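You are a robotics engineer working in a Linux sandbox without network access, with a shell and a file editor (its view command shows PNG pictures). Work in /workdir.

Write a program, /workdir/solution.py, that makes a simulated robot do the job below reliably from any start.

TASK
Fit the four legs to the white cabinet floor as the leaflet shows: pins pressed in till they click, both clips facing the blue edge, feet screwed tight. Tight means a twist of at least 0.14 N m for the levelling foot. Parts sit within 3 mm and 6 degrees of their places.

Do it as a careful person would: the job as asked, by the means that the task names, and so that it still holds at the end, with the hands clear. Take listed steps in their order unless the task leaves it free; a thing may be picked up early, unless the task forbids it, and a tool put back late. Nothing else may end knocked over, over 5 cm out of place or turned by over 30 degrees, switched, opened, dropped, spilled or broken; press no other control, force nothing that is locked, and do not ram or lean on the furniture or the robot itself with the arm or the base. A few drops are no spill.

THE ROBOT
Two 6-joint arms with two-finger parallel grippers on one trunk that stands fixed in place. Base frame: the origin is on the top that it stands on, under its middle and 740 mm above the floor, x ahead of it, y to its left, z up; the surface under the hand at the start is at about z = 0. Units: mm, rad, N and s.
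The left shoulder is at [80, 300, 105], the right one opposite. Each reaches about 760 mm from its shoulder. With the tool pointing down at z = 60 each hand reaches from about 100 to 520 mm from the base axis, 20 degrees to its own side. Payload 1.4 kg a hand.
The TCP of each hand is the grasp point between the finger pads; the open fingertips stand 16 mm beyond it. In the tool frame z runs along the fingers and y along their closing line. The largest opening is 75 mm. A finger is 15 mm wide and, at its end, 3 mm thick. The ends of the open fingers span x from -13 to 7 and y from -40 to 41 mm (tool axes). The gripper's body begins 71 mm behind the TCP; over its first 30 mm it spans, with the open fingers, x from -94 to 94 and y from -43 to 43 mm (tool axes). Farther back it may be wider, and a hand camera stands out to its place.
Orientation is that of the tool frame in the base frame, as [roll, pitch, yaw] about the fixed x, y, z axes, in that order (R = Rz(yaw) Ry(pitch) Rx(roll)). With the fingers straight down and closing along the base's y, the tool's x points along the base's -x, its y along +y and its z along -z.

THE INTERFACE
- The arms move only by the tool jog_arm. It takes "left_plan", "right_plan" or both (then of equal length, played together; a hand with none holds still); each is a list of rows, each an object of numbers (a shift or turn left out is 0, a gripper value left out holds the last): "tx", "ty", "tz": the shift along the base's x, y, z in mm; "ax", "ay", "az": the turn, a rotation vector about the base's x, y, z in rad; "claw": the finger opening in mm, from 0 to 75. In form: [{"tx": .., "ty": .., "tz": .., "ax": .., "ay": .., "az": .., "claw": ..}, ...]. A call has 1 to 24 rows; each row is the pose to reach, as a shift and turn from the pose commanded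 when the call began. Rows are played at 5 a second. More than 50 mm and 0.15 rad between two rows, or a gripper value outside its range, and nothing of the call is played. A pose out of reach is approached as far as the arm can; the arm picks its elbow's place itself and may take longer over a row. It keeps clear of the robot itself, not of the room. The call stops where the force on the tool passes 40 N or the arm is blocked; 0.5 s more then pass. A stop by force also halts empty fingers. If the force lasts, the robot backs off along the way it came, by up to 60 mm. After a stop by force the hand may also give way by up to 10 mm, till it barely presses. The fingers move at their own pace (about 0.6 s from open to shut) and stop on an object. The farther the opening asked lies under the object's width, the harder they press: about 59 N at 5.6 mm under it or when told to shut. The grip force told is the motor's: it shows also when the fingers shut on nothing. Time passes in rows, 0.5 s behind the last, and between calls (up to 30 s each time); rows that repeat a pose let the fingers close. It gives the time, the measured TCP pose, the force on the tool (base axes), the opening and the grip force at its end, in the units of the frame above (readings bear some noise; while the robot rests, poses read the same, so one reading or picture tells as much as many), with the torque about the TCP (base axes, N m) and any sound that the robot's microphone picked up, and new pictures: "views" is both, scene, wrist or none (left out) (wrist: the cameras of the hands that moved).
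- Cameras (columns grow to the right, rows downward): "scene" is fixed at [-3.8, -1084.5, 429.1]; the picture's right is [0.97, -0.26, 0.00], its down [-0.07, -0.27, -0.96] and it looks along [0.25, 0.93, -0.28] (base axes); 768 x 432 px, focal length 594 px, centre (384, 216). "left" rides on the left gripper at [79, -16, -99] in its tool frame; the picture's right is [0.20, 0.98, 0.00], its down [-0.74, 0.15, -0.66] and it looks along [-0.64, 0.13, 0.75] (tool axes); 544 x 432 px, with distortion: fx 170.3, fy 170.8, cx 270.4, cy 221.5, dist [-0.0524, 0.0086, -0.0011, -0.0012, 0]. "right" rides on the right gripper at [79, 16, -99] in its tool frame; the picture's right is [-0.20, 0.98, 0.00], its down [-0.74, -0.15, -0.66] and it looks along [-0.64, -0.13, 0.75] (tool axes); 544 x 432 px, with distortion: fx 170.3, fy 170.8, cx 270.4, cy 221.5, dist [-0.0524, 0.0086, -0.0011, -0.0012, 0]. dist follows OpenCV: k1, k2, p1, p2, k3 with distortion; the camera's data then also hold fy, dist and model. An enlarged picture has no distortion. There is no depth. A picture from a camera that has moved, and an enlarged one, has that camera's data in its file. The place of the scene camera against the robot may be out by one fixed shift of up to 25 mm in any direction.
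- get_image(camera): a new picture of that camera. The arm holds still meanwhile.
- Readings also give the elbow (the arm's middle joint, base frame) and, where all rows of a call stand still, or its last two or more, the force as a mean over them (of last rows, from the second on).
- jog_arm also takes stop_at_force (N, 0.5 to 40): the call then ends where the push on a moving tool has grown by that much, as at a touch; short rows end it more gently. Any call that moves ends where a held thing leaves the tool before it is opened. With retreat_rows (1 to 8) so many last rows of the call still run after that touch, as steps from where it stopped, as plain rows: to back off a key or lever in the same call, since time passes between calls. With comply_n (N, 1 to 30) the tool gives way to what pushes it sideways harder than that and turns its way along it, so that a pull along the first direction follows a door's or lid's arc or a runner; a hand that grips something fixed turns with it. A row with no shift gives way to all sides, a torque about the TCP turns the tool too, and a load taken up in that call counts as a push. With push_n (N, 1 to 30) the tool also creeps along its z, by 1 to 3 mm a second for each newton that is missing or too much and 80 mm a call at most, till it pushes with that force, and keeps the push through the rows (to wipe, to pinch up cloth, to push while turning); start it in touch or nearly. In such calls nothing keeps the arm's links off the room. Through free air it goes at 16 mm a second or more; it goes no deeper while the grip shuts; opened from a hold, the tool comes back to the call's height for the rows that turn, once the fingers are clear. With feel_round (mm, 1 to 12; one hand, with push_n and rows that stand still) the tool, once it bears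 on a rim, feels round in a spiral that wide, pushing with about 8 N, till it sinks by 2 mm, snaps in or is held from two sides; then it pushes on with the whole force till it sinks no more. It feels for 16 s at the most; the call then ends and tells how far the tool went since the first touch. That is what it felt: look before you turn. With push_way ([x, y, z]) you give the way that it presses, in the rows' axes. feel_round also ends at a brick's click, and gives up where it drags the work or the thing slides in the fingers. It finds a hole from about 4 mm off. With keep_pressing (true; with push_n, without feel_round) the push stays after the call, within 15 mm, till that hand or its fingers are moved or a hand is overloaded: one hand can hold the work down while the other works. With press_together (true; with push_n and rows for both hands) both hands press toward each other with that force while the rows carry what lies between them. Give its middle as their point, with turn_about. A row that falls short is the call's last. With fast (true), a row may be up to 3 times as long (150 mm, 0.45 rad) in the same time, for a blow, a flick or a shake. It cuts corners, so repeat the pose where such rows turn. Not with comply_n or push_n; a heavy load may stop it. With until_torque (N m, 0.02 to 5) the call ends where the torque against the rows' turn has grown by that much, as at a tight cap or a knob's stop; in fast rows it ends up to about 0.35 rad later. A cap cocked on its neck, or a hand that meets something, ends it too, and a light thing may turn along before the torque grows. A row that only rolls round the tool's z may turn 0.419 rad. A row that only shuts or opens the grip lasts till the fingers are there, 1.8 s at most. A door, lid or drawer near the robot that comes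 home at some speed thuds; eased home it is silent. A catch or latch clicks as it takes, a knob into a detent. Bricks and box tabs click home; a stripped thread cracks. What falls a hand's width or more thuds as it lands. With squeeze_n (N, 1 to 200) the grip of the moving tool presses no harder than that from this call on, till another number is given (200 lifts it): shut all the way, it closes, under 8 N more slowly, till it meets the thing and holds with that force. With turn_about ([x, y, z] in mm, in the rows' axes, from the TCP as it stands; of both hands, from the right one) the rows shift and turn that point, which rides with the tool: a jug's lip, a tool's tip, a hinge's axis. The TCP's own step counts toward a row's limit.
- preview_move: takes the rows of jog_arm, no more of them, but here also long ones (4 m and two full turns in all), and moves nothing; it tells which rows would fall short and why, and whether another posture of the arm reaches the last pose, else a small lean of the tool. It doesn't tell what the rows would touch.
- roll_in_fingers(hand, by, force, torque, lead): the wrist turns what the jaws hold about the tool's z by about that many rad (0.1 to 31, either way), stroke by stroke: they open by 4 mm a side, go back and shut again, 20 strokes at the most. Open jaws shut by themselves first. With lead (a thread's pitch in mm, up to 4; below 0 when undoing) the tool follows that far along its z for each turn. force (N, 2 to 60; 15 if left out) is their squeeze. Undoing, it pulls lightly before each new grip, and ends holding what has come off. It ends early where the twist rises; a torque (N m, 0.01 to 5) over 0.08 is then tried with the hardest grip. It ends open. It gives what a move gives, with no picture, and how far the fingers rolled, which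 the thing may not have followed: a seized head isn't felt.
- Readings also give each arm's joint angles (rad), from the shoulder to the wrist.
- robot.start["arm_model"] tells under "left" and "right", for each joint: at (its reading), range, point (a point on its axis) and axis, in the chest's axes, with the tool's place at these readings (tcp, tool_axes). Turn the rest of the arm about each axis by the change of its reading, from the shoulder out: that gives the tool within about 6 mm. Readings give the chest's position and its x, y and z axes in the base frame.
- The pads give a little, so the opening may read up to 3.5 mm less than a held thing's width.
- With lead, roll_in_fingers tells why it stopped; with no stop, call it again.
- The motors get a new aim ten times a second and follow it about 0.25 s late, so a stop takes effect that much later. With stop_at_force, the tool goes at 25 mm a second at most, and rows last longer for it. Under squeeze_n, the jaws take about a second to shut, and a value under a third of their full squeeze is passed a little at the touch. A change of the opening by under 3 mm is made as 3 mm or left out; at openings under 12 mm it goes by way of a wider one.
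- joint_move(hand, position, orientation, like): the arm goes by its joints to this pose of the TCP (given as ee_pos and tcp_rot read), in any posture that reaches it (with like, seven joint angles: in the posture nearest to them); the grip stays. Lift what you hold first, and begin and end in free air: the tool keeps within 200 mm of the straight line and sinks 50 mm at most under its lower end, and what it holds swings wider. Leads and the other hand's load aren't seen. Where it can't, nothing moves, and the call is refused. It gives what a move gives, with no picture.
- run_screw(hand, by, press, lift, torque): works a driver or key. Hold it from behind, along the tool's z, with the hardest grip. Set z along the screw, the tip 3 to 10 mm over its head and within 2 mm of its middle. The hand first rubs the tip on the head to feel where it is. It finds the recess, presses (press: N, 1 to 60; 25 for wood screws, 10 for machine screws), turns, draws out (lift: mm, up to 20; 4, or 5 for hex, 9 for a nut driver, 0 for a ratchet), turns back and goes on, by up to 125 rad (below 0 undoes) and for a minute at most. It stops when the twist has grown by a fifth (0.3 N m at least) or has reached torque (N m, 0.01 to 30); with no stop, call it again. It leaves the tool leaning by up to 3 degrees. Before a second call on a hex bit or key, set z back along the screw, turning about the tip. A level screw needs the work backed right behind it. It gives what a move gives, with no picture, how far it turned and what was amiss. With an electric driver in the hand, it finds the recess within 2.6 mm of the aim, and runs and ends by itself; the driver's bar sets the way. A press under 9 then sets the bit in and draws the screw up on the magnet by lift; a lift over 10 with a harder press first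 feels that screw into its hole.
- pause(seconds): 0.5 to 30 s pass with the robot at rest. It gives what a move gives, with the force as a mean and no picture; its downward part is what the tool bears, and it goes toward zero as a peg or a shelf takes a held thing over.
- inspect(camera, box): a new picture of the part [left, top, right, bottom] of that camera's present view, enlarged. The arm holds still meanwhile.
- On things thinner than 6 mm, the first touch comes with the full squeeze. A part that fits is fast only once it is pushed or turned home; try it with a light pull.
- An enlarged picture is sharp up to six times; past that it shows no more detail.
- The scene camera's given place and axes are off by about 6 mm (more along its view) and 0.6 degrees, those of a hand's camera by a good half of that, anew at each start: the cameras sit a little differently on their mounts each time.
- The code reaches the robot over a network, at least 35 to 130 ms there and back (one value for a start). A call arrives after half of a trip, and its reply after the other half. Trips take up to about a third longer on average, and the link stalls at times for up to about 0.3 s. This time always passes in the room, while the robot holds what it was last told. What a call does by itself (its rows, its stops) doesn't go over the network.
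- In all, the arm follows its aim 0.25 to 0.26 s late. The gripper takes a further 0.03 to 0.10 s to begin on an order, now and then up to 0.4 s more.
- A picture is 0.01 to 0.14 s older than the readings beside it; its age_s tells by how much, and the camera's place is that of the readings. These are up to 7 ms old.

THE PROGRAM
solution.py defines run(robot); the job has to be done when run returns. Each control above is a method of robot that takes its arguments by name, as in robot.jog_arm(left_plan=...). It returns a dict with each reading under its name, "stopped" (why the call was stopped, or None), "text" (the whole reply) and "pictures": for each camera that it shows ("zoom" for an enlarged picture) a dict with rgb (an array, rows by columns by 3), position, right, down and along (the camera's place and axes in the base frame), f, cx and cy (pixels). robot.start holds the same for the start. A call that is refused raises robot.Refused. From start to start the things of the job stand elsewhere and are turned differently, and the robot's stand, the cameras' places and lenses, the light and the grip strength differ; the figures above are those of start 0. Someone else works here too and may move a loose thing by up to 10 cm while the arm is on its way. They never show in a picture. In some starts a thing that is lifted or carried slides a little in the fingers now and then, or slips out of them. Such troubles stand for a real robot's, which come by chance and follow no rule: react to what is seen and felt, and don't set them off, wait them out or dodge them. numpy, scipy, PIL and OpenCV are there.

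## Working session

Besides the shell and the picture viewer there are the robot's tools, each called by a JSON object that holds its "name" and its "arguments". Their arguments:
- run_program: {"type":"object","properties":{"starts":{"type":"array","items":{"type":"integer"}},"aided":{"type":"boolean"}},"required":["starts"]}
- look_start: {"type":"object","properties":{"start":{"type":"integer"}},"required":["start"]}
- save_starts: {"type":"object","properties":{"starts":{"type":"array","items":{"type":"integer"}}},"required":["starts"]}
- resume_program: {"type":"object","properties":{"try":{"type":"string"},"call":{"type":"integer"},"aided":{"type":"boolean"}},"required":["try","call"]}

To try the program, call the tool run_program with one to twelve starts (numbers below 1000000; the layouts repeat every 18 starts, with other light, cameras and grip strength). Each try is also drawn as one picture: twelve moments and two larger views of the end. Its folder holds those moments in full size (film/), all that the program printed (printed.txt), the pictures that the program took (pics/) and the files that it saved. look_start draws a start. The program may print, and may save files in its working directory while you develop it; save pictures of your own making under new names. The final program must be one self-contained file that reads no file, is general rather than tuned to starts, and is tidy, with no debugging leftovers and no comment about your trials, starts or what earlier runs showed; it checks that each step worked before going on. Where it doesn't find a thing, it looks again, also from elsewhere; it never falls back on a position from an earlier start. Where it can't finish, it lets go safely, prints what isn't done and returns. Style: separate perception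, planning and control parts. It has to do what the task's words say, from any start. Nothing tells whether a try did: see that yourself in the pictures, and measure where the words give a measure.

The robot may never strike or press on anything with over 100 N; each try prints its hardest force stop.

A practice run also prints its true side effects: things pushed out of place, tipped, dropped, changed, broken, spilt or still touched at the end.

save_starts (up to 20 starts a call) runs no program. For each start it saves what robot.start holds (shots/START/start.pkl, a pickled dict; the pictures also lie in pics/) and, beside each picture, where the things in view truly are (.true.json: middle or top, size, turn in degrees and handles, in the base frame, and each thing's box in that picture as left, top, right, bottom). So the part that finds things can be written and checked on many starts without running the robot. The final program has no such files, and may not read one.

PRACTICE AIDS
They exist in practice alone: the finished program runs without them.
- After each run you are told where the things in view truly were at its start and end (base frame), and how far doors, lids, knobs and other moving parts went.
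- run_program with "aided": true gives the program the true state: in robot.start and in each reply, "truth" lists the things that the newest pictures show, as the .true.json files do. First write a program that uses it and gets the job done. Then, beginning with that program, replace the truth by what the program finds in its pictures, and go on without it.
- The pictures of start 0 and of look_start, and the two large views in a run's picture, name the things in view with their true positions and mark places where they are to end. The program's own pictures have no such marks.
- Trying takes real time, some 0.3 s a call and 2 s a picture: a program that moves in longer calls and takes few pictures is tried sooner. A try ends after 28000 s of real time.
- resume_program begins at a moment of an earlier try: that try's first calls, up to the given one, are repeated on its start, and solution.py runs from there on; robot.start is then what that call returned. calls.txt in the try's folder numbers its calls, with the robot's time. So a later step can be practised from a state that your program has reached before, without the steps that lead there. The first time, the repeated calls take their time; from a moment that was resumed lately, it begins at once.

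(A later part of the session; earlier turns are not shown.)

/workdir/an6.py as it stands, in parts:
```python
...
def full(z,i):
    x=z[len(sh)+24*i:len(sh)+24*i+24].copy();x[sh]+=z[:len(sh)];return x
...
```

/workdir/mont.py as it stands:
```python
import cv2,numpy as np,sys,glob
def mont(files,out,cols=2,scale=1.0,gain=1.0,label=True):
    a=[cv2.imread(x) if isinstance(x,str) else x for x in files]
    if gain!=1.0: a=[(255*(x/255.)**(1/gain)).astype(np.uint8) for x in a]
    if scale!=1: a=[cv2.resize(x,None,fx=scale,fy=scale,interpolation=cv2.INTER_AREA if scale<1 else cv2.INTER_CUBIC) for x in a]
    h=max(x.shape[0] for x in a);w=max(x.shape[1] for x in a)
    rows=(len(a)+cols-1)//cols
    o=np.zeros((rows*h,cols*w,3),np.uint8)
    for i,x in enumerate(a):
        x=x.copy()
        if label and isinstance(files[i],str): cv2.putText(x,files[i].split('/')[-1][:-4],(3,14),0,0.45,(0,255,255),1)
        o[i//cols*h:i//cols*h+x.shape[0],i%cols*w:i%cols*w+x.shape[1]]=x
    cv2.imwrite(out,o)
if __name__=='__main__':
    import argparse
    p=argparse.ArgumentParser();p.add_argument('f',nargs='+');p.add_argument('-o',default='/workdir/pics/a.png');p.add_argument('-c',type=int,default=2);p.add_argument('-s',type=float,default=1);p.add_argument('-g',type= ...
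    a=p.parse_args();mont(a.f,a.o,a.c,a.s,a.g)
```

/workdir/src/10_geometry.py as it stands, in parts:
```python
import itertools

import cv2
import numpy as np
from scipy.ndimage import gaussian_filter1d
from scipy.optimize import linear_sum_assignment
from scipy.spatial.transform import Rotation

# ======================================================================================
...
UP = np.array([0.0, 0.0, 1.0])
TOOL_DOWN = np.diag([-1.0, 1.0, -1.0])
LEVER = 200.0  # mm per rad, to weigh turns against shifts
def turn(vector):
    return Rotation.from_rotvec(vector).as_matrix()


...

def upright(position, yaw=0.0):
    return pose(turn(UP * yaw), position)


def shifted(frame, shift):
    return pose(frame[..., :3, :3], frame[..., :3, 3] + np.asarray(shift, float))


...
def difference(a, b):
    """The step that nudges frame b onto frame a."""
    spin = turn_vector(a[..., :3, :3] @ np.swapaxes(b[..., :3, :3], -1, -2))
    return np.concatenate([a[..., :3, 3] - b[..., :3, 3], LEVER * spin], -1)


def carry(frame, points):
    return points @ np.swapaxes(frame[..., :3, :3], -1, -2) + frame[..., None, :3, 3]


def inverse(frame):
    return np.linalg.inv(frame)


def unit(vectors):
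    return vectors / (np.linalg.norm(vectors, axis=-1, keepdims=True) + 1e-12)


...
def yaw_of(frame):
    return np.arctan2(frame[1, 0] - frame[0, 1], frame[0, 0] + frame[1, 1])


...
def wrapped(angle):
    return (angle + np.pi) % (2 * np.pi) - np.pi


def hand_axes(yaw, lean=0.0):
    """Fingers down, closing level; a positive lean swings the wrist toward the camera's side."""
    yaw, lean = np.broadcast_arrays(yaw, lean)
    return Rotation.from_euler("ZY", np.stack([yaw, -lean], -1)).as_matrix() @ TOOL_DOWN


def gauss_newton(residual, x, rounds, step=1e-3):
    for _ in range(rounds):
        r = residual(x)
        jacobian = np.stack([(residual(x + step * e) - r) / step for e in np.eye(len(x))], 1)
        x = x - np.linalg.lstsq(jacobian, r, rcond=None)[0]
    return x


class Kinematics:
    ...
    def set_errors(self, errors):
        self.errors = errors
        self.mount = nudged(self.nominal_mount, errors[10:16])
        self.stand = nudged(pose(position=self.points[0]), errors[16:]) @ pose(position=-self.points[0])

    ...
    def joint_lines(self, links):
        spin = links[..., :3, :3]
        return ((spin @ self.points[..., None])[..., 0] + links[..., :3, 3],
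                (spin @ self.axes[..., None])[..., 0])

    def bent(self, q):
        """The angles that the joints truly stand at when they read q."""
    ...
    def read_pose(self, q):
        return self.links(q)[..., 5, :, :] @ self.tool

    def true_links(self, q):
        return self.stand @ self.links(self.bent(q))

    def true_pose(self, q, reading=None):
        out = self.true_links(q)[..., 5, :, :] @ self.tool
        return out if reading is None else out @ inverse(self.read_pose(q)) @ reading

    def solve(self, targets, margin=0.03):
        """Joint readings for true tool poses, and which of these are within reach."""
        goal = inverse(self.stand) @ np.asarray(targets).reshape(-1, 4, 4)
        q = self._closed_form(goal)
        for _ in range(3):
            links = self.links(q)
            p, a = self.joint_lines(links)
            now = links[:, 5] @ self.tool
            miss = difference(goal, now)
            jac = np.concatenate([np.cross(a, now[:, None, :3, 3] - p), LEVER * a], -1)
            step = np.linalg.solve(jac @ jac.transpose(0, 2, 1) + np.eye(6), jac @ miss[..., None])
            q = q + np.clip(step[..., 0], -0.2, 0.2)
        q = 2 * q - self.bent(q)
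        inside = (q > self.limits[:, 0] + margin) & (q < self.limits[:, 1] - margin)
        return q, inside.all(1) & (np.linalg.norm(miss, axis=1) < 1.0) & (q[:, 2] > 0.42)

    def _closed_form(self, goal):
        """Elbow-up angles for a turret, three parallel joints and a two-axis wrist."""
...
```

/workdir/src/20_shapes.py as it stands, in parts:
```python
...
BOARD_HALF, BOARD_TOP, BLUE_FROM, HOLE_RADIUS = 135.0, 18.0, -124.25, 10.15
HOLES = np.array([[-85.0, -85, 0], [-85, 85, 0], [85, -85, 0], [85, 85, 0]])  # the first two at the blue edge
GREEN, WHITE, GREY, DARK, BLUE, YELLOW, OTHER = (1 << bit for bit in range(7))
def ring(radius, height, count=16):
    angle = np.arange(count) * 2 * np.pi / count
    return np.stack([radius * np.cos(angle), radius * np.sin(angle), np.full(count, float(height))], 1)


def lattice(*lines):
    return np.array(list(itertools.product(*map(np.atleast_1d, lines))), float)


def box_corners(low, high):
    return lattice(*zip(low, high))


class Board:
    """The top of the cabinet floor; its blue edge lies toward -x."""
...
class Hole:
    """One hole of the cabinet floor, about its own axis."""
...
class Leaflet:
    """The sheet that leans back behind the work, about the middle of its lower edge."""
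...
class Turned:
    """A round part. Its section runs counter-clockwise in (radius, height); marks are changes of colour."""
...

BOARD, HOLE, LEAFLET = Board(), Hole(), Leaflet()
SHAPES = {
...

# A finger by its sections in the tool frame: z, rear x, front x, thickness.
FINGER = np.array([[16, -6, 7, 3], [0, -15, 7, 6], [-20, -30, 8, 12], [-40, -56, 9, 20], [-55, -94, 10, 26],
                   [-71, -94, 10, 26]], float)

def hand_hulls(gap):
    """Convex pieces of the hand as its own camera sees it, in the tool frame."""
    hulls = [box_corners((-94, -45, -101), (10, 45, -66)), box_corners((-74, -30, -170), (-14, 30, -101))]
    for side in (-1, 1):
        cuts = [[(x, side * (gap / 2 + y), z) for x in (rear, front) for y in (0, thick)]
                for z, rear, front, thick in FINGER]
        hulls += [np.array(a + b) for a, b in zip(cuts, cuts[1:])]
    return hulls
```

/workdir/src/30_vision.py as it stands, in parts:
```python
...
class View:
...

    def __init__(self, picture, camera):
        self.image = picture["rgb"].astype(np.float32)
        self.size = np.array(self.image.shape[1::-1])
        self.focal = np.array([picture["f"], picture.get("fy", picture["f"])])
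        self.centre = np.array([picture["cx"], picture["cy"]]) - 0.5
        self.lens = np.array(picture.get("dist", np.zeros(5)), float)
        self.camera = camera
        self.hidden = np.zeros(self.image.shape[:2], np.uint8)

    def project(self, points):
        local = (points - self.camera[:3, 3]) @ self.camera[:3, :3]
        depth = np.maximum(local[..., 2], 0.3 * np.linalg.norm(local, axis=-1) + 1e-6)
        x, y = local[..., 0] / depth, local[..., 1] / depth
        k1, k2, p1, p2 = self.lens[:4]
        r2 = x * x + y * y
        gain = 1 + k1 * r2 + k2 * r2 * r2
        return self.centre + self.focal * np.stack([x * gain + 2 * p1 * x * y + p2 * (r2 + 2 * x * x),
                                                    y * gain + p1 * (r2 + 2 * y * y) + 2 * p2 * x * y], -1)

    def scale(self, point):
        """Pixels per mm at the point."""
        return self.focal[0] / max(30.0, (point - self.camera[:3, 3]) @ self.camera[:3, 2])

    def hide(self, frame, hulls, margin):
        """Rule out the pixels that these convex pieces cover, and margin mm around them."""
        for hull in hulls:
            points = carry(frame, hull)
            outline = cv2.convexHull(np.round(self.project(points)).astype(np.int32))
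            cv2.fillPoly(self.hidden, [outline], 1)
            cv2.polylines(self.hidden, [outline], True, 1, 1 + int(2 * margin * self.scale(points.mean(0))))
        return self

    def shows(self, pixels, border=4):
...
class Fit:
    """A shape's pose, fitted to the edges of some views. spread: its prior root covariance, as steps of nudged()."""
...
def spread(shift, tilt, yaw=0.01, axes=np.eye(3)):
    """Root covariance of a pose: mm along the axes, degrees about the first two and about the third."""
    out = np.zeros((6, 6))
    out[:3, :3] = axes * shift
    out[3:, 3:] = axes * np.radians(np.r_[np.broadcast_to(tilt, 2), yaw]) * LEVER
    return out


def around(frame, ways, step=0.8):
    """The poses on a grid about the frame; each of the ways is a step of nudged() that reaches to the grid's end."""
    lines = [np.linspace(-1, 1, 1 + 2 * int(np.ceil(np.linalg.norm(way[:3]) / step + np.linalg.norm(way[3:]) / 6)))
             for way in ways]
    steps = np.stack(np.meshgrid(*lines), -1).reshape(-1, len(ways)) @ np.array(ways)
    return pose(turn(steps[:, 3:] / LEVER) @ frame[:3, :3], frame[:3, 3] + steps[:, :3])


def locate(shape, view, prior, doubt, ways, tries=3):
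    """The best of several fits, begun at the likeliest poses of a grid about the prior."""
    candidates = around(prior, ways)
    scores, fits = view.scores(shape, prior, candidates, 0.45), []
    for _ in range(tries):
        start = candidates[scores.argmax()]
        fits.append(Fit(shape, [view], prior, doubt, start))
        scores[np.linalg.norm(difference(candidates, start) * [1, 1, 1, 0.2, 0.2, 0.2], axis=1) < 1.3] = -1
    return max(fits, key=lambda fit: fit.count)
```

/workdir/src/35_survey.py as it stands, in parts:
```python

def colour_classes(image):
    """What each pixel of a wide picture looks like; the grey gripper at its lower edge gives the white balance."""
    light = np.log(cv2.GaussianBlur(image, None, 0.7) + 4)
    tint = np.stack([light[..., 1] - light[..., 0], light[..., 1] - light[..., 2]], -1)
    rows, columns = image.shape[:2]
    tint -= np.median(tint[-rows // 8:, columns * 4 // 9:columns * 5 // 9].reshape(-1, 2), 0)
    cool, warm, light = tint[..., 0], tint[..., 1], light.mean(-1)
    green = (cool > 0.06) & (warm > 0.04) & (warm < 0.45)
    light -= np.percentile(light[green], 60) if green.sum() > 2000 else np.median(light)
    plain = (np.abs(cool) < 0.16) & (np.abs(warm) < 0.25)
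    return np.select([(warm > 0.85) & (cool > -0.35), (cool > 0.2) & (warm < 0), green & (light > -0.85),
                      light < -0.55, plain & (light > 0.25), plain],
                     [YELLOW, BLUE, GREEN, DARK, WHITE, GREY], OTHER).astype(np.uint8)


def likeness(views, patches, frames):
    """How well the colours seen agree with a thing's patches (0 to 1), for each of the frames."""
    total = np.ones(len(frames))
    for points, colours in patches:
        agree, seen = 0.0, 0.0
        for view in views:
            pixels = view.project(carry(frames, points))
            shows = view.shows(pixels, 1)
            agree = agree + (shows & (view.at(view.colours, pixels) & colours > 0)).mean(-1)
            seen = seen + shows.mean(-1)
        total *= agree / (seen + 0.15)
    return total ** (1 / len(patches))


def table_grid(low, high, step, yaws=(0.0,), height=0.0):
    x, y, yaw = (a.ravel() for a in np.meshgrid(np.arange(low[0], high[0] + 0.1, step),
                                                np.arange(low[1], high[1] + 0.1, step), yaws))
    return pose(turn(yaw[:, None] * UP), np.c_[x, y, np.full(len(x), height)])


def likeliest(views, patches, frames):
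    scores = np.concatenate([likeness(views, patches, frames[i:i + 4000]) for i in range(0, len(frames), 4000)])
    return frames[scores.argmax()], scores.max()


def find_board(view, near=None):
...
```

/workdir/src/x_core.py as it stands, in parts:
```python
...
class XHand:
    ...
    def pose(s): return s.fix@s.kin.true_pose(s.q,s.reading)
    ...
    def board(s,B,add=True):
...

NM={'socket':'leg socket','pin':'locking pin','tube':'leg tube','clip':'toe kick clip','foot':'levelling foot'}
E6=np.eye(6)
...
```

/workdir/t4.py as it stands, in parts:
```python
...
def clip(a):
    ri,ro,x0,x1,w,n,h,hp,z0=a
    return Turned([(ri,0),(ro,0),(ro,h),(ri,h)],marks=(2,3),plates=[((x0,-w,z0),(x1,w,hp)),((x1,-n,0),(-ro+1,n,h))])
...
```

```bash
cd /workdir; mkdir -p old; cp -r src old/src_v1; mv src/x_core.py old/; rm src/35_survey.py
python3 - <<'E'
s=open('/workdir/src/10_geometry.py').read()
s=s.replace('''import itertools

import cv2
import numpy as np
from scipy.ndimage import gaussian_filter1d
from scipy.optimize import linear_sum_assignment
from scipy.spatial.transform import Rotation
''','''"""Fit four legs to a cabinet floor: sockets, pins, tubes, toe kick clips and levelling feet."""

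import copy
import itertools
from dataclasses import dataclass

import cv2
import numpy as np
from scipy.ndimage import distance_transform_edt, gaussian_filter1d
from scipy.sparse.csgraph import dijkstra
from scipy.spatial.transform import Rotation
''')
s=s.replace('''def upright(position, yaw=0.0):
    return pose(turn(UP * yaw), position)
''','''def upright(position, yaw=0.0):
    return pose(turn(np.multiply.outer(yaw, UP)), position)
''')
s=s.replace('''def unit(vectors):
    return vectors / (np.linalg.norm(vectors, axis=-1, keepdims=True) + 1e-12)
''','''def length(vectors):
    return np.linalg.norm(vectors, axis=-1)


def unit(vectors):
    return vectors / (length(vectors)[..., None] + 1e-12)


def gap_to_segment(points, start, end):
    run = end - start
    along = np.clip(((points - start) * run).sum(-1) / (run * run).sum(-1), 0, 1)
    return length(points - start - along[..., None] * run)
''')
s=s.replace('''    def true_pose(self, q, reading=None):
        out = self.true_links(q)[..., 5, :, :] @ self.tool
        return out if reading is None else out @ inverse(self.read_pose(q)) @ reading

    def solve(self, targets, margin=0.03):
        """Joint readings for true tool poses, and which of these are within reach."""
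        goal = inverse(self.stand) @ np.asarray(targets).reshape(-1, 4, 4)
        q = self._closed_form(goal)
        for _ in range(3):
            links = self.links(q)
            p, a = self.joint_lines(links)
            now = links[:, 5] @ self.tool
            miss = difference(goal, now)
            jac = np.concatenate([np.cross(a, now[:, None, :3, 3] - p), LEVER * a], -1)
            step = np.linalg.solve(jac @ jac.transpose(0, 2, 1) + np.eye(6), jac @ miss[..., None])
            q = q + np.clip(step[..., 0], -0.2, 0.2)
        q = 2 * q - self.bent(q)
        inside = (q > self.limits[:, 0] + margin) & (q < self.limits[:, 1] - margin)
        return q, inside.all(1) & (np.linalg.norm(miss, axis=1) < 1.0) & (q[:, 2] > 0.42)
''','''    def true_pose(self, q):
        return self.true_links(q)[..., 5, :, :] @ self.tool

    def torques(self, q, force, point):
        """The joint torques (N m) that make a point of the tool push with a force."""
        links = self.true_links(q)
        p, a = self.joint_lines(links)
        return (np.cross(carry(links[..., 5, :, :] @ self.tool, point[None]) - p, force) * a).sum(-1) / 1000

    def toward(self, q, goal):
        """One Newton step of the joints toward read poses, and by how much these were missed before."""
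        links = self.links(q)
        p, a = self.joint_lines(links)
        now = links[..., 5, :, :] @ self.tool
        miss = difference(goal, now)
        jac = np.concatenate([np.cross(a, now[..., None, :3, 3] - p), LEVER * a], -1)
        step = np.linalg.solve(jac @ np.swapaxes(jac, -1, -2) + np.eye(6), jac @ miss[..., None])
        return q + np.clip(step[..., 0], -0.2, 0.2), length(miss)

    def solve(self, targets):
        """Joint readings for true tool poses, and the room left to the joints' ends (rad; below 0 if out of reach)."""
        goal = inverse(self.stand) @ np.asarray(targets).reshape(-1, 4, 4)
        q = self._closed_form(goal)
        for _ in range(3):
            q, miss = self.toward(q, goal)
        q = 2 * q - self.bent(q)
        room = np.minimum(np.minimum(q - self.limits[:, 0], self.limits[:, 1] - q).min(1), q[:, 2] - 0.4)
        shape = np.shape(targets)[:-2]
        return q.reshape(shape + (6,)), np.where(miss < 1.0, room - 0.025, -1.0).reshape(shape)
''')
open('/workdir/src/10_geometry.py','w').write(s)

s=open('/workdir/src/20_shapes.py').read()
i=s.index('BOARD, HOLE, LEAFLET');j=s.index('# A finger by')
s=s[:i]+'''@dataclass(eq=False)
class Kind:
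    """A kind of part. Heights are those of its lowest point, above the table."""
    name: str
    shape: Turned
    patches: list  # points of the standing part and around it, with the colours that they show
    holes: tuple  # the legs that get one
    width: float  # between the fingers
    hold: float  # where the pads take it, above its lowest point
    entry: float  # as it meets the mouth that it goes into
    seat: float  # when it is home
    host: "Kind" = None
    rest: float = 0.0  # as it is laid out


BOARD, HOLE, LEAFLET = Board(), Hole(), Leaflet()
SOCKET = Kind(
    "socket",
    Turned([(4.3, 0), (9, 0), (10, 1), (10, 11), (28, 11), (28, 15), (27, 16), (21.6, 16), (21.6, 34.1), (20.7, 35),
            (18.3, 35), (16.5, 33.2), (16.5, 16), (6, 16), (4.3, 14.3)],
           marks=range(5, 15), solids=[(10, 0, 11), (28, 11, 16), (21.6, 16, 35)]),
    [(np.vstack([ring(19, 35, 6), ring(25, 16, 6), ring(0, 25, 1)]), DARK), (ring(35, 0, 10), GREEN | WHITE)],
    holes=(0, 1, 2, 3), width=43.2, hold=28, entry=18, seat=7)
PIN = Kind(
    "pin",
    Turned([(0, 0), (3, 0), (4, 1), (4, 14), (8, 14), (8, 28), (8.25, 29), (8.25, 42), (8, 43), (7, 44), (0, 44)],
           marks=(9,), solids=[(4, 0, 14), (8.25, 14, 44)]),
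    [(lattice(0, 0, (20, 30, 40)), YELLOW), (ring(15, 40, 6), GREEN | WHITE | GREY | DARK | OTHER)],
    holes=(0, 1, 2, 3), width=16.5, hold=38, entry=23, seat=9, host=SOCKET, rest=5)
TUBE = Kind(
    "tube",
    Turned([(12.4, 0), (15, 0), (16, 1), (16, 72.2), (16, 79), (15, 80), (13.6, 80), (12.4, 78.8), (12.4, 71.8)],
           marks=(3, 5, 6, 7, 8), solids=[(16, 0, 80)]),
    [(lattice(0, 0, (5, 25, 45, 60)), DARK), (ring(14, 79, 8), GREY), (ring(25, 0, 8), GREEN | WHITE)],
    holes=(0, 1, 2, 3), width=32, hold=58, entry=42, seat=23, host=SOCKET)
CLIP = Kind(
    "clip",
    Turned([(16.6, 0.8), (20.6, 0.8), (20.6, 13.1), (16.6, 13.1)], marks=(2, 3), solids=[(20.6, 0, 14)],
           plates=[((-30, -20.8, -0.2), (-26.3, 20.8, 13)), ((-26.3, -5.5, 0.8), (-19.5, 5.5, 13))]),
    [(ring(18.6, 12, 10), GREY | DARK), (ring(4, 0, 3), GREEN | WHITE), (ring(38, 0, 8), GREEN | WHITE)],
    holes=(0, 1), width=41.2, hold=11.5, entry=102.2, seat=41.5, host=TUBE)
FOOT = Kind(
    "foot",
    Turned([(0, 0), (10, 0), (11.5, 1.5), (11.5, 26), (24.9, 26), (24.9, 37.1), (23.9, 38.1), (20, 38.1), (20, 38.5),
            (0, 38.5)], marks=(8,), solids=[(11.5, 0, 26), (25, 26, 38.5)]),
    [(ring(15, 38.5, 6), GREY | WHITE), (ring(24, 35, 8), DARK), (ring(33, 0, 8), GREEN | WHITE)],
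    holes=(0, 1, 2, 3), width=49.8, hold=31, entry=103, seat=78.7, host=TUBE)
KINDS = (SOCKET, PIN, TUBE, CLIP, FOOT)  # in the leaflet's order

CLIP_FACE = 30.0  # from the ring's axis to the outside of its plate
CLIP_PLATE = [(lattice(-28, (-18, -9, 0, 9, 18), 10), GREY | DARK), (ring(29, 4, 8)[[0, 1, 2, 6, 7]], GREEN | WHITE)]
THREAD_START, THREAD_PITCH = 88.0, 3.0  # a foot's height as its thread takes, and its travel in a turn
RACK_RADIUS, RACK_TOP = 31.0, 20.0  # the pins' rack about each pin

PAD = np.array([0.0, 0.0, 8.0])  # the middle between the finger pads, in the tool frame
'''+s[j:]
i=s.index('def hand_hulls')
s=s[:i]+'''def finger_sections(gap, side):
    return np.array([[(x, side * (gap / 2 + y), z) for x in (rear, front) for y in (0, thick)]
                     for z, rear, front, thick in FINGER])


def hand_hulls(gap):
    """Convex pieces of the hand as its own camera sees it, in the tool frame."""
    hulls = [box_corners((-94, -45, -101), (10, 45, -66)), box_corners((-74, -30, -170), (-14, 30, -101))]
    for cuts in (finger_sections(gap, -1), finger_sections(gap, 1)):
        hulls += [np.vstack(pair) for pair in zip(cuts, cuts[1:])]
    return hulls


def hand_cloud(gap, sign):
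    """Balls (x, y, z, radius) in the tool frame that stand for the hand's surface."""
    points = [lattice(np.linspace(-94, 10, 6), np.linspace(-45, 45, 5), -66), lattice((-94, 10), (-45, 0, 45), -101)]
    for cuts in (finger_sections(gap, -1), finger_sections(gap, 1)):
        points += [np.linspace(a, b, 4, endpoint=False).reshape(-1, 3) for a, b in zip(cuts[:4], cuts[1:5])]
        points += [cuts[4], cuts[5]]
    points = np.vstack(points)
    balls = [(85, -16 * sign, -105, 19), (60, -10 * sign, -118, 16), (30, 0, -112, 18), (-44, 0, -130, 34),
             (-44, 0, -190, 62)]
    return np.vstack([np.c_[points, np.zeros(len(points))], balls])
'''
open('/workdir/src/20_shapes.py','w').write(s)

s=open('/workdir/src/30_vision.py').read()
s=s.replace('''    def __init__(self, picture, camera):
        self.image''','''    def __init__(self, picture, kinematics, q):
        self.kinematics, self.q = kinematics, q
        self.image''').replace('''        self.camera = camera
        self.hidden = np.zeros(self.image.shape[:2], np.uint8)
''','''        self.hidden = np.zeros(self.image.shape[:2], np.uint8)
        self.colours = None
        self.relocate()

    def relocate(self):
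        """Work out the camera's pose from the arm's newest calibration."""
        self.hand = self.kinematics.true_pose(self.q)
        self.camera = self.hand @ self.kinematics.mount

    def distance(self, frame):
        return length(frame[..., :3, 3] - self.camera[:3, 3])
''').replace('''    def hide(self, frame, hulls, margin):
        """Rule out the pixels that these convex pieces cover, and margin mm around them."""
        for hull in hulls:
            points = carry(frame, hull)
            outline = cv2.convexHull(np.round(self.project(points)).astype(np.int32))
            cv2.fillPoly(self.hidden, [outline], 1)
            cv2.polylines(self.hidden, [outline], True, 1, 1 + int(2 * margin * self.scale(points.mean(0))))
        return self
''','''    def ahead(self, points):
        return unit(points - self.camera[:3, 3]) @ self.camera[:3, 2] > 0.3

    def without(self, things, margin):
        """The view less the pixels that these (frame, convex pieces) cover, and margin mm around them."""
        view = copy.copy(self)
        view.hidden = self.hidden.copy()
        for frame, hulls in things:
            for hull in hulls:
                points = carry(frame, hull)
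                points = ((points[:, None] + points) / 2).reshape(-1, 3) if len(hull) <= 8 else points
                if self.ahead(points).any():
                    outline = cv2.convexHull(np.round(self.project(points)).astype(np.int32))
                    cv2.fillPoly(view.hidden, [outline], 1)
                    cv2.polylines(view.hidden, [outline], True, 1, 1 + int(2 * margin * self.scale(points.mean(0))))
        return view
''').replace("0.3 * np.linalg.norm(local, axis=-1)","0.3 * length(local)").replace("np.ceil(np.linalg.norm(way[:3]) / step + np.linalg.norm(way[3:]) / 6)","np.ceil(length(way[:3]) / step + length(way[3:]) / 6)").replace("np.linalg.norm(difference(candidates, start) * [1, 1, 1, 0.2, 0.2, 0.2], axis=1)","length(difference(candidates, start) * [1, 1, 1, 0.2, 0.2, 0.2])")
s+='''

def colour_classes(image):
    """What each pixel of a wide picture looks like; the grey gripper at its lower edge gives the white balance."""
    light = np.log(cv2.GaussianBlur(image, None, 0.7) + 4)
    tint = np.stack([light[..., 1] - light[..., 0], light[..., 1] - light[..., 2]], -1)
    rows, columns = image.shape[:2]
    tint -= np.median(tint[-rows // 8:, columns * 4 // 9:columns * 5 // 9].reshape(-1, 2), 0)
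    cool, warm, light = tint[..., 0], tint[..., 1], light.mean(-1)
    green = (cool > 0.06) & (warm > 0.04) & (warm < 0.45)
    light -= np.percentile(light[green], 60) if green.sum() > 2000 else np.median(light)
    plain = (np.abs(cool) < 0.16) & (np.abs(warm) < 0.25)
    return np.select([(warm > 0.85) & (cool > -0.35), (cool > 0.2) & (warm < 0), green & (light > -0.85),
                      light < -0.55, plain & (light > 0.25), plain],
                     [YELLOW, BLUE, GREEN, DARK, WHITE, GREY], OTHER).astype(np.uint8)


def likeness(views, patches, frames):
    """How well the colours seen agree with a thing's patches (0 to 1), for each of the frames."""
    if len(frames) > 4000:
        return np.concatenate([likeness(views, patches, half) for half in np.array_split(frames, 2)])
    total = np.ones(len(frames))
    for points, colours in patches:
        agree, seen, points = 0.0, 0.0, carry(frames, points)
        for view in views:
            pixels = view.project(points)
            shows = view.shows(pixels, 1)
            agree = agree + (shows & (view.at(view.colours, pixels) & colours > 0)).mean(-1)
            seen = seen + shows.mean(-1)
        total *= agree / (seen + 0.15)
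    return total ** (1 / len(patches))


def likeliest(views, patches, frames):
    scores = likeness(views, patches, frames)
    return frames[scores.argmax()], scores.max()


def table_grid(low, high, step, yaws=0.0):
    grid = lattice(np.arange(low[0], high[0] + 0.1, step), np.arange(low[1], high[1] + 0.1, step), yaws)
    return upright(grid * [1, 1, 0], grid[:, 2])


def find_board(view, near=None):
    """The cabinet floor in one wide picture, sought all over the table unless it is known to be near a pose."""
    reaches = (12, 8, 5, 3, 2, 2)
    if near is None:
        eye, reaches = view.camera[:2, 3], (25, 17) + reaches
        near, score = likeliest([view], BOARD.patches, table_grid(eye - 480, eye + 480, 24, np.arange(24) * np.pi / 12))
        if score < 0.4:
            return None
        frames = near @ table_grid((-24, -24), (24, 24), 6, np.radians(np.arange(-9, 10, 3)))
        near = likeliest([view], BOARD.patches, frames)[0]
    fit = Fit(BOARD, [view], near, spread(25, 4, 5), reaches=reaches)
    return fit if fit.support > 0.7 and fit.count > 90 and fit.doubt.max() < 2.5 else None


def find_leaflet(views, board):
    """The leaflet, which faces the robot from behind the floor."""
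    frames = upright(board[:3, 3]) @ table_grid((140, -240), (300, 240), 12, np.radians(np.arange(-20, 21, 4)))
    best = likeliest(views, LEAFLET.patches, frames)[0]
    frames = best @ table_grid((-12, -20), (12, 20), 4, np.radians(np.arange(-4, 5)))
    best = likeliest(views, LEAFLET.patches, frames)[0]
    return Fit(LEAFLET, views, best, spread([5, 5, 0.1], [0.01, 1], 1.5, best[:3, :3]), reaches=(4, 3, 2)).frame


def find_standing(kind, view, near, reach):
    """A part that stands within reach mm of a pose."""
    turns = [np.r_[0, 0, 0, UP * LEVER * 0.2]] if kind is CLIP else []
    return locate(kind.shape, view, near, spread([reach, reach, 2], 0.5, 8 if turns else 0.01),
                  list(np.eye(6)[:2] * reach) + turns)


def find_held(kind, view, grip, reach):
    """A part between the fingers, within reach mm of where grip (its pose in the tool frame) has it."""
    axes = view.hand[:3, :3]
    ways = [np.r_[axis * far, 0, 0, 0] for axis, far in zip(axes.T, (reach, 1.5, reach))]
    doubt = spread([reach, 1.5, reach], 1, 3 if kind is CLIP else 0.01, (view.hand @ grip)[:3, :3])
    doubt[:3, :3] = axes * [reach, 1.5, reach]
    doubt = np.c_[doubt, np.r_[0, 0, 0, axes[:, 1] * np.radians(reach / 2) * LEVER]]
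    return locate(kind.shape, view, view.hand @ grip, doubt, ways)


def sighting(view, fit):
    """A fit of the floor as evidence on the arm: its pose in the camera, and a weight for steps away from it."""
    lever = np.eye(6)
    lever[:3, 3:] = np.cross(fit.frame[:3, 3] - view.camera[:3, 3], np.eye(3)) / LEVER
    covariance = np.linalg.inv(fit.information + 1e-4 * np.eye(6)) + 0.4 ** 2 * lever @ lever.T
    return view.q, inverse(view.camera) @ fit.frame, np.linalg.inv(np.linalg.cholesky(covariance))


def calibrate(kinematics, sightings, board, board_known):
    """Fit the arm's errors to its sightings of the floor. Returns the floor's pose and the worst misfit."""
    q, seen, weights = map(np.array, zip(*sightings))
    count = len(kinematics.errors)

    def placed(x):
        return upright([x[-3], x[-2], 0], x[-1] / LEVER)

    def residual(x):
        kinematics.set_errors(x[:count])
        miss = difference(kinematics.true_pose(q) @ kinematics.mount @ seen, placed(x))
        return np.r_[(weights @ miss[..., None]).ravel(), (x[:count] - kinematics.EXPECTED) / kinematics.SPREAD,
                     (x[count:] - first[count:]) * (10.0 if board_known else 1e-3)]

    first = np.r_[kinematics.errors, board[:2, 3], yaw_of(board) * LEVER]
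    best = gauss_newton(residual, first, 4)
    return placed(best), np.abs(residual(best)[:6 * len(q)]).max()
'''
open('/workdir/src/30_vision.py','w').write(s)
E
cat > src/40_scene.py <<'E'


@dataclass(eq=False)
class Part:
    kind: Kind
    frame: np.ndarray

    @property
    def place(self):
        return self.frame[:3, 3]

    @property
    def solid(self):
        return self.frame, self.kind.shape.hulls


class Ground:
    """The table from above: where it was seen bare, and where something stands that isn't known."""

    LOW, CELL, SIZE = np.array([-200.0, -900.0]), 4.0, (250, 450)
    POINTS = lattice(LOW[0] + CELL * np.arange(SIZE[0]), LOW[1] + CELL * np.arange(SIZE[1]), 0)

    def __init__(self, views):
        bare, seen = np.zeros((2, len(self.POINTS)), bool)
        for view in views:
            pixels = view.project(self.POINTS)
            shows = view.shows(pixels, 1) & view.ahead(self.POINTS)
            seen |= shows
            bare |= shows & (view.at(view.colours, pixels) == GREEN)
        self.bare = bare.reshape(self.SIZE)
        strange = cv2.morphologyEx((seen & ~bare).reshape(self.SIZE).astype(np.uint8), cv2.MORPH_OPEN, np.ones((4, 4)))
        self.depth = self.CELL * (distance_transform_edt(strange) - distance_transform_edt(1 - strange))

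    def at(self, layer, points):
        index = np.clip((points[..., :2] - self.LOW) / self.CELL + 0.5, 0, np.subtract(self.SIZE, 1)).astype(int)
        return layer[index[..., 0], index[..., 1]]


class Scene:
    """What is known of the things on the table."""

    TALLEST = 80.0  # of what lies about, apart from leaflets

    def __init__(self, bases):
        self.bases = bases
        self.board = self.leaflet = self.ground = None
        self.loose, self.racks = [], []
        self.fitted = [{} for _ in HOLES]  # for each leg, the height of each kind of part on it

    def on_leg(self, hole, height):
        return self.board @ pose(position=HOLES[hole] + UP * height)

    def leg(self, hole):
        return [Part(kind, self.on_leg(hole, height)) for kind, height in self.fitted[hole].items()]

    def parts(self, but_leg=None):
        return self.loose + [part for hole in range(len(HOLES)) if hole != but_leg for part in self.leg(hole)]

    def open_holes(self, kind):
        return [hole for hole in kind.holes if kind not in self.fitted[hole]]

    def lacking(self, kind):
        return len(self.open_holes(kind)) - sum(part.kind is kind for part in self.loose)

    def add(self, part):
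        self.loose.append(part)
        if part.kind is PIN:
            self.racks.append(part.place * [1, 1, 0])

    def over_board(self, points):
        return (np.abs(carry(inverse(self.board), points)[:, :2]) < BOARD_HALF).all(1)

    def fixtures(self):
        """The known things besides the floor and the parts, as (frame, convex pieces)."""
        plate, rack = box_corners((-38, -102, 0), (38, 102, 15)), np.vstack([ring(RACK_RADIUS, z) for z in (0, RACK_TOP)])
        return ([(self.leaflet, LEAFLET.hulls)] + [(upright([*base, 0]), [plate]) for base in self.bases]
                + [(upright(place), [rack]) for place in self.racks])

    def map_ground(self, views):
        known = self.fixtures() + [(self.board, BOARD.hulls)] + [part.solid for part in self.parts()]
        self.ground = Ground([view.without(known, 6) for view in views])

    def unhidden(self, view, frame, but=None, but_leg=None):
        """The view less the parts that stand nearer to the camera than the frame."""
        def far(place):
            return length(place[:2] - view.camera[:2, 3])

        return view.without([part.solid for part in self.parts(but_leg)
                             if part is not but and far(part.place) < far(frame[:3, 3])], 2)

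    def proposals(self, views, kind):
        """Places where the colours hint at one more part of a kind, as (score, frame), the likeliest first."""
        views = [view.without([part.solid for part in self.parts()], 1.5) for view in views]
        ground = Ground(views)
        points = Ground.POINTS[length(Ground.POINTS[:, None, :2] - self.bases).min(1) < 660]
        on_board = self.over_board(points)
        clear = ground.bare | self.over_board(Ground.POINTS).reshape(Ground.SIZE)
        roomy = ground.at(cv2.blur(clear.astype(np.float32), (27, 27)), points)
        near_something = ground.at(cv2.erode(ground.bare.astype(np.uint8), np.ones((11, 11))), points) == 0
        keep = (roomy > 0.3) & near_something
        for part in self.parts():
            keep &= length(points[:, :2] - part.place[:2]) > 0.9 * (part.kind.shape.radius + kind.shape.radius)
        frames = upright(points[keep] + np.outer(np.where(on_board[keep], BOARD_TOP, kind.rest), UP))
        scores = likeness(views, kind.patches, frames) * np.minimum(1, 0.4 + roomy[keep])
        found = []
        while len(frames) and scores.max() > 0.4 and len(found) < 8:
            found.append((scores.max(), frames[scores.argmax()]))
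            scores[length(frames[:, :2, 3] - found[-1][1][:2, 3]) < 1.5 * kind.shape.radius + 8] = 0
        return found
E
cat > src/50_planning.py <<'E'


# ======================================================================================
# Planning
# ======================================================================================

YAWS = np.radians(np.arange(0, 360, 10))
LEANS = np.radians([0, 10, 20, 30, 38])
OPENING = 18.0  # of the fingers beyond a part's width
HOVER = 13.0  # of a held part over the leg while both are looked at
BACK_OFF = 35.0  # of the open hand along the tool, before and after a grip


def backed(hand, far):
    return shifted(hand, -far * hand[..., :3, 2])


def polar_pose(kinematics, azimuth, radius, height, lean, yaw=0.0):
    place = np.r_[kinematics.base + radius * np.array([np.cos(azimuth), np.sin(azimuth)]), height]
    return pose(hand_axes(azimuth + yaw, lean), place)


def lookout(kinematics, azimuth):
    """The joints of a folded arm that looks out over the table, well above all that stands on it."""
    return kinematics.solve(polar_pose(kinematics, azimuth, 190, 200, np.radians(20)))[0]


def parked(kinematics):
    return lookout(kinematics, np.radians(40) * kinematics.sign)


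class Space:
    """The room that one hand has, with its opening and what it holds, among the things of the scene."""

    def __init__(self, scene, kinematics, other, gap, held=None, but=None, but_leg=None):
        self.scene, self.kinematics = scene, kinematics
        self.cloud = hand_cloud(gap, kinematics.sign)
        if held is not None:
            points = carry(held.frame, np.vstack(held.kind.shape.hulls + [np.zeros(3)]))
            self.cloud = np.vstack([self.cloud, np.c_[points, np.zeros(len(points))]])
        posts = [(*part.place[:2], radius, part.place[2] + top) for part in scene.parts(but_leg) if part is not but
                 for radius, top in self._steps(part.kind)]
        posts += [(*place[:2], RACK_RADIUS, RACK_TOP) for place in scene.racks]
        posts += [(*base + (0, side), 45, 15) for base in scene.bases for side in (-70, 0, 70)]
        posts += [(*np.mean(scene.bases, 0) * [0.1, 1], 60, 600), (*other.base, 70, 600)]
        posts += [(*other.true_pose(parked(other))[:2, 3], 105, 600)]
        self.posts = np.array(posts, np.float32)

    @staticmethod
    def _steps(kind):
        return [(radius, top) for radius, _, top in kind.shape.solids] + ([(36.5, 13)] if kind is CLIP else [])

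    def distance(self, points):
        """From points to the nearest thing; all things count as solid down to the table."""
        scene, z = self.scene, points[..., 2]
        if scene.ground is None:
            out = z - scene.TALLEST
        else:
            depth = scene.ground.at(scene.ground.depth, points)
            out = np.minimum(z, np.maximum(-depth, z - np.clip(1.5 * depth, scene.TALLEST, 140)))
        if scene.board is not None:
            local = np.abs(carry(inverse(scene.board), points))
            out = np.minimum(out, np.maximum(local[..., :2].max(-1) - BOARD_HALF - 1, z - BOARD_TOP))
        if scene.leaflet is not None:
            local = carry(inverse(scene.leaflet), points)
            before = local @ unit(np.cross(LEAFLET.SLOPE, [0, 1, 0]))
            out = np.minimum(out, np.max([before, np.abs(local[..., 1]) - LEAFLET.HALF, z - LEAFLET.SLOPE[2]], 0))
        x, y, z = np.moveaxis(points, -1, 0).astype(np.float32)
        for px, py, radius, top in self.posts:
            if x.min() - 90 < px + radius and px - radius < x.max() + 90 and y.min() - 90 < py + radius \
                    and py - radius < y.max() + 90:
                out = np.minimum(out, np.maximum(np.hypot(x - px, y - py) - radius, z - top))
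        return out

    def clearance(self, q):
        """The least gap to things and to the robot's own body, for each row of joint readings."""
        links = self.kinematics.true_links(q)
        joints, hand = self.kinematics.joint_lines(links)[0], links[:, 5] @ self.kinematics.tool
        out = (self.distance(carry(hand, self.cloud[:, :3])) - self.cloud[:, 3]).min(1)
        forearm = np.stack([joints[:, 3], (joints[:, 2] + joints[:, 3]) / 2], 1)
        camera = carry(hand, np.array([[79, -21 * self.kinematics.sign, -128]]))
        bulk = carry(hand, np.array([[0, -35, 10], [0, 35, 10], [-60, -45, -60], [-60, 45, -60], [0, -45, -70],
                                     [0, 45, -70], [-44, 0, -150]]))
        foot, shoulder, elbow = joints[:, None, 0] * [1, 1, 0], joints[:, None, 1], joints[:, None, 2]
        return np.min([out, self.distance(forearm).min(1) - 45, gap_to_segment(camera, shoulder, elbow)[:, 0] - 68,
                       gap_to_segment(bulk, shoulder, elbow).min(1) - 56,
                       gap_to_segment(bulk, foot, foot + 43 * UP).min(1) - 90], 0)

    def cost(self, stages, wanted, least):
        """For each column of poses to be taken in turn: how awkward it is (infinite if it can't be), and its joints."""
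        q, room = self.kinematics.solve(np.array(stages))
        room = np.where(np.ptp(q, axis=0).max(-1) < 1, room.min(0), -1)
        out, able = np.full(len(room), np.inf), room > 0
        if able.any():
            clear = np.min([self.clearance(stage[able]) for stage in q], 0)
            out[able] = np.where(clear < least, np.inf, 6 * np.maximum(0, 1 - clear / wanted) ** 2
                                 + np.maximum(0, 1 - room[able] / 0.15) ** 2 + 0.05 * np.abs(q[0, able, 5]))
        return out, q

    def travel(self, a, b):
        """Roughly how far the hand goes between joint readings."""
        return length((a - b) * [330, 330, 280, 190, 190, 100])

    def route(self, start, goal):
        """Joint readings to pass from start to goal, with as much room as can be had; None if there is no way."""
        nodes = np.vstack([start, goal, self._raised(start), self._raised(goal), self._aloft(start, goal)])
        clear = self.clearance(nodes)
        span = self.travel(nodes[:, None], nodes) + 25
        worst = {}
        for margin in (20, 12, 6):
            def short(q):
                allowed = [clear[i] - 1.5 + 0.25 * np.maximum(0, self.travel(q, nodes[i]) - 50) for i in (0, 1)]
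                return (np.minimum(margin, np.min(allowed, 0)) - self.clearance(q)).max()

            usable = np.array([i < 2 or short(nodes[i:i + 1]) <= 0 for i in range(len(nodes))])
            graph = span * np.outer(usable, usable)
            for _ in range(150):
                before = dijkstra(graph, indices=1, return_predecessors=True)[1]
                if before[0] < 0:
                    break
                way = [0]
                while way[-1] != 1:
                    way.append(before[way[-1]])
                for a, b in zip(way, way[1:]):
                    if (a, b, margin) not in worst:
                        worst[a, b, margin] = short(np.linspace(nodes[a], nodes[b], int(span[a, b] / 8)))
                    if worst[a, b, margin] > 0:
                        graph[a, b] = graph[b, a] = 0
                        break
                else:
                    return nodes[way]
        return None

    def _raised(self, q):
        hand = self.kinematics.true_pose(q)
        poses = [backed(hand, far) for far in (25, 50, 90, 130)]
        for rise, lean in itertools.product((25, 50, 80, 115), (0, 0.3)):
            poses.append(shifted(hand, UP * rise) @ pose(turn([0, -lean, 0])))
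        joints, room = self.kinematics.solve(np.array(poses))
        return joints[(room > 0) & (np.abs(joints - q).max(1) < 1.2)]

    def _aloft(self, start, goal):
        poses = [polar_pose(self.kinematics, q[0], radius, height, 0.4, yaw) for q in (start, (start + goal) / 2, goal)
                 for radius, height in ((220, 200), (330, 170)) for yaw in (0.0, self._yaw(q))]
        joints, room = self.kinematics.solve(np.array(poses))
        return joints[room > 0]

    def _yaw(self, q):
        return wrapped(yaw_of(self.kinematics.true_pose(q) @ pose(TOOL_DOWN)) - q[0])

    def rows(self, way, pace):
        """A route cut into rows, which are shorter where things are near; the hand halts at the corners."""
        rows = []
        for a, b in zip(way, way[1:]):
            fine = np.linspace(a, b, int(self.travel(a, b) / 8) + 2)
            steps = self.travel(fine[0], fine[1]) / np.clip(1.2 * self.clearance(fine), 10, pace)
            spent = np.r_[0, np.cumsum(steps[1:])] + 1e-9 * np.arange(len(fine))
            marks = np.linspace(0, spent[-1], int(np.ceil(spent[-1])) + 1)[1:]
            rows += list(a + np.interp(marks, spent, np.linspace(0, 1, len(fine)))[:, None] * (b - a)) + [b]
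        return np.array(rows[:-1])


def viewpoint(space, point, height, near, yaws=YAWS[::2]):
    """The joints, near the given ones, that point the tool at a place from the given height."""
    grid = lattice(yaws, LEANS, (height, height + 25))
    hands = backed(pose(hand_axes(grid[:, 0], grid[:, 1]), point), ((grid[:, 2] - point[2]) / np.cos(grid[:, 1]))[:, None])
    cost, q = space.cost([hands], 30, 10)
    cost += 2 * grid[:, 1] + (grid[:, 2] - height) / 50 + space.travel(q[0], near) / 200
    return q[0, cost.argmin()] if np.isfinite(cost.min()) else None


@dataclass(eq=False)
class Grasp:
    """A way to hold a kind of part. A clip's plate is then turned by quarters from the camera's side."""
    kind: Kind
    lean: float
    quarters: int = 0

    @property
    def width(self):
        return self.kind.width + (CLIP_FACE - CLIP.width / 2) * (self.quarters % 2)

    @property
    def gap(self):
        return self.width + OPENING

    @property
    def grip(self):
        """The part's pose in the tool frame."""
        axes = hand_axes(self.quarters * np.pi / 2, self.lean)
        lowest = 8 * np.cos(self.lean) + 7 * np.sin(self.lean)
        middle = [(self.kind.width - self.width) / 2, 0, max(self.kind.hold, lowest + 3.5)]
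        return inverse(pose(axes, middle - axes @ PAD))


def grasps(kind):
    return [Grasp(kind, lean, quarters) for lean in LEANS for quarters in range(4 if kind is CLIP else 1)]


def hand_poses(kind, grip, frame):
    """The hand's poses that put a held part upright at a frame: any turn will do for round parts."""
    return upright(frame[:3, 3], yaw_of(frame) + (np.zeros(1) if kind is CLIP else YAWS)) @ inverse(grip)


def plan_pick(space, grasp, frame):
    """The least awkward pose of the hand at a standing part, as (cost, pose)."""
    hands = hand_poses(grasp.kind, grasp.grip, frame)
    cost = space.cost([hands, backed(hands, BACK_OFF / 2), backed(hands, BACK_OFF), shifted(hands, 20 * UP)], 14, 2.5)[0]
    return cost.min(), hands[cost.argmin()]


def hover_pose(kind, grip, hand):
    """From the hand with the part home, the pose above it in which the camera sees the mouth past the part."""
    top = kind.host.seat + kind.host.shape.height if kind.host else BOARD_TOP
    hand = shifted(hand, UP * (top + HOVER - (hand @ grip)[..., 2, 3].mean()))
    eye = carry(hand, np.array([[79.0, 0, -99]]))[..., 0, :] - (hand @ grip)[..., :3, 3]
    aside, above = length(eye[..., :2]), eye[..., 2] + HOVER
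    solids = [(CLIP_FACE, 0, 0)] if kind is CLIP else kind.shape.solids
    shadow = np.min([(aside * (low + HOVER) - radius * above) / np.maximum(above - low - HOVER, 1)
                     for radius, low, _ in solids], 0)
    return shifted(hand, -unit(eye * [1, 1, 0]) * np.maximum(0, 8 - shadow)[..., None])


def plan_fit(space, kind, grip, hole):
    """The least awkward pose of the hand with the part home on a leg, as (cost, pose)."""
    hands = hand_poses(kind, grip, space.scene.on_leg(hole, THREAD_START if kind is FOOT else kind.seat))
    hover = hover_pose(kind, grip, hands)
    above = pose(hands[:, :3, :3], np.c_[hands[:, :2, 3], hover[:, 2, 3] + 6])
    cost = space.cost([hands, above, hover, backed(hands, BACK_OFF)], 14, 3)[0]
    return cost.min(), hands[cost.argmin()]


def plan_strokes(space, hole):
    """How to turn a foot: (cost, grip, first yaw, angle of a clockwise stroke)."""
    best = (np.inf, None, 0.0, 0.0)
    step, place = YAWS[1], space.scene.on_leg(hole, FOOT.seat)
    for grasp in grasps(FOOT):
        hands = hand_poses(FOOT, grasp.grip, upright(place[:3, 3]))
        cost, q = space.cost([hands, shifted(hands, UP * 11), backed(shifted(hands, UP * 11), 22)], 10, 6)
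        joined = np.isfinite(cost) & np.isfinite(np.roll(cost, 1)) & (np.abs(q[0] - np.roll(q[0], 1, 0)).max(1) < 0.5)
        for first in range(len(YAWS)):
            count = np.argmin(np.r_[joined[first - np.arange(18)], False])
            if count >= 4:
                total = 12 / count + 4 * grasp.lean + cost[first - np.arange(count + 1)].mean()
                best = min(best, (total, grasp.grip, YAWS[first], count * step), key=lambda plan: plan[0])
    return best
E
cat > tools.py <<'E'
import pickle,sys,time,glob,json
exec(compile(''.join(open(f).read() for f in sorted(glob.glob('/workdir/src/[1-9]*.py'))),'/workdir/all.py','exec'));open('/workdir/all.py','w').write(''.join(open(f).read() for f in sorted(glob.glob('/workdir/src/[1-9]*.py'))))
from mont import mont
np.set_printoptions(precision=2,suppress=True,linewidth=190,legacy='1.25')
NM={'socket':'leg socket','pin':'locking pin','tube':'leg tube','clip':'toe kick clip','foot':'levelling foot'}
def draw(view,items,label='',gain=1.6,up=1):
    im=(255*(view.image/255)**(1/gain)).astype(np.uint8)[...,::-1].copy()
    im[view.hidden>0]=im[view.hidden>0]*[1,.85,.85]
    im=cv2.resize(im,None,fx=up,fy=up,interpolation=cv2.INTER_CUBIC)
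    for shape,frame,col in items:
        for u in view.outline(shape,frame)[1]: cv2.circle(im,tuple(int(round(v*16)) for v in (u+.5)*up-.5),14,col,-1,cv2.LINE_AA,4)
    cv2.putText(im,label,(3,20),0,.6,(0,255,255),2);return im
def load(run): return [d for d in pickle.load(open(f'/workdir/runs/{run}/log.pkl','rb')) if isinstance(d,dict)]
def start_of(n): return pickle.load(open(f'/workdir/shots/{n%18}/start.pkl','rb'))
E
python3 -c "from tools import *; print(len(hand_cloud(50,1)))"
```

```text
185
```

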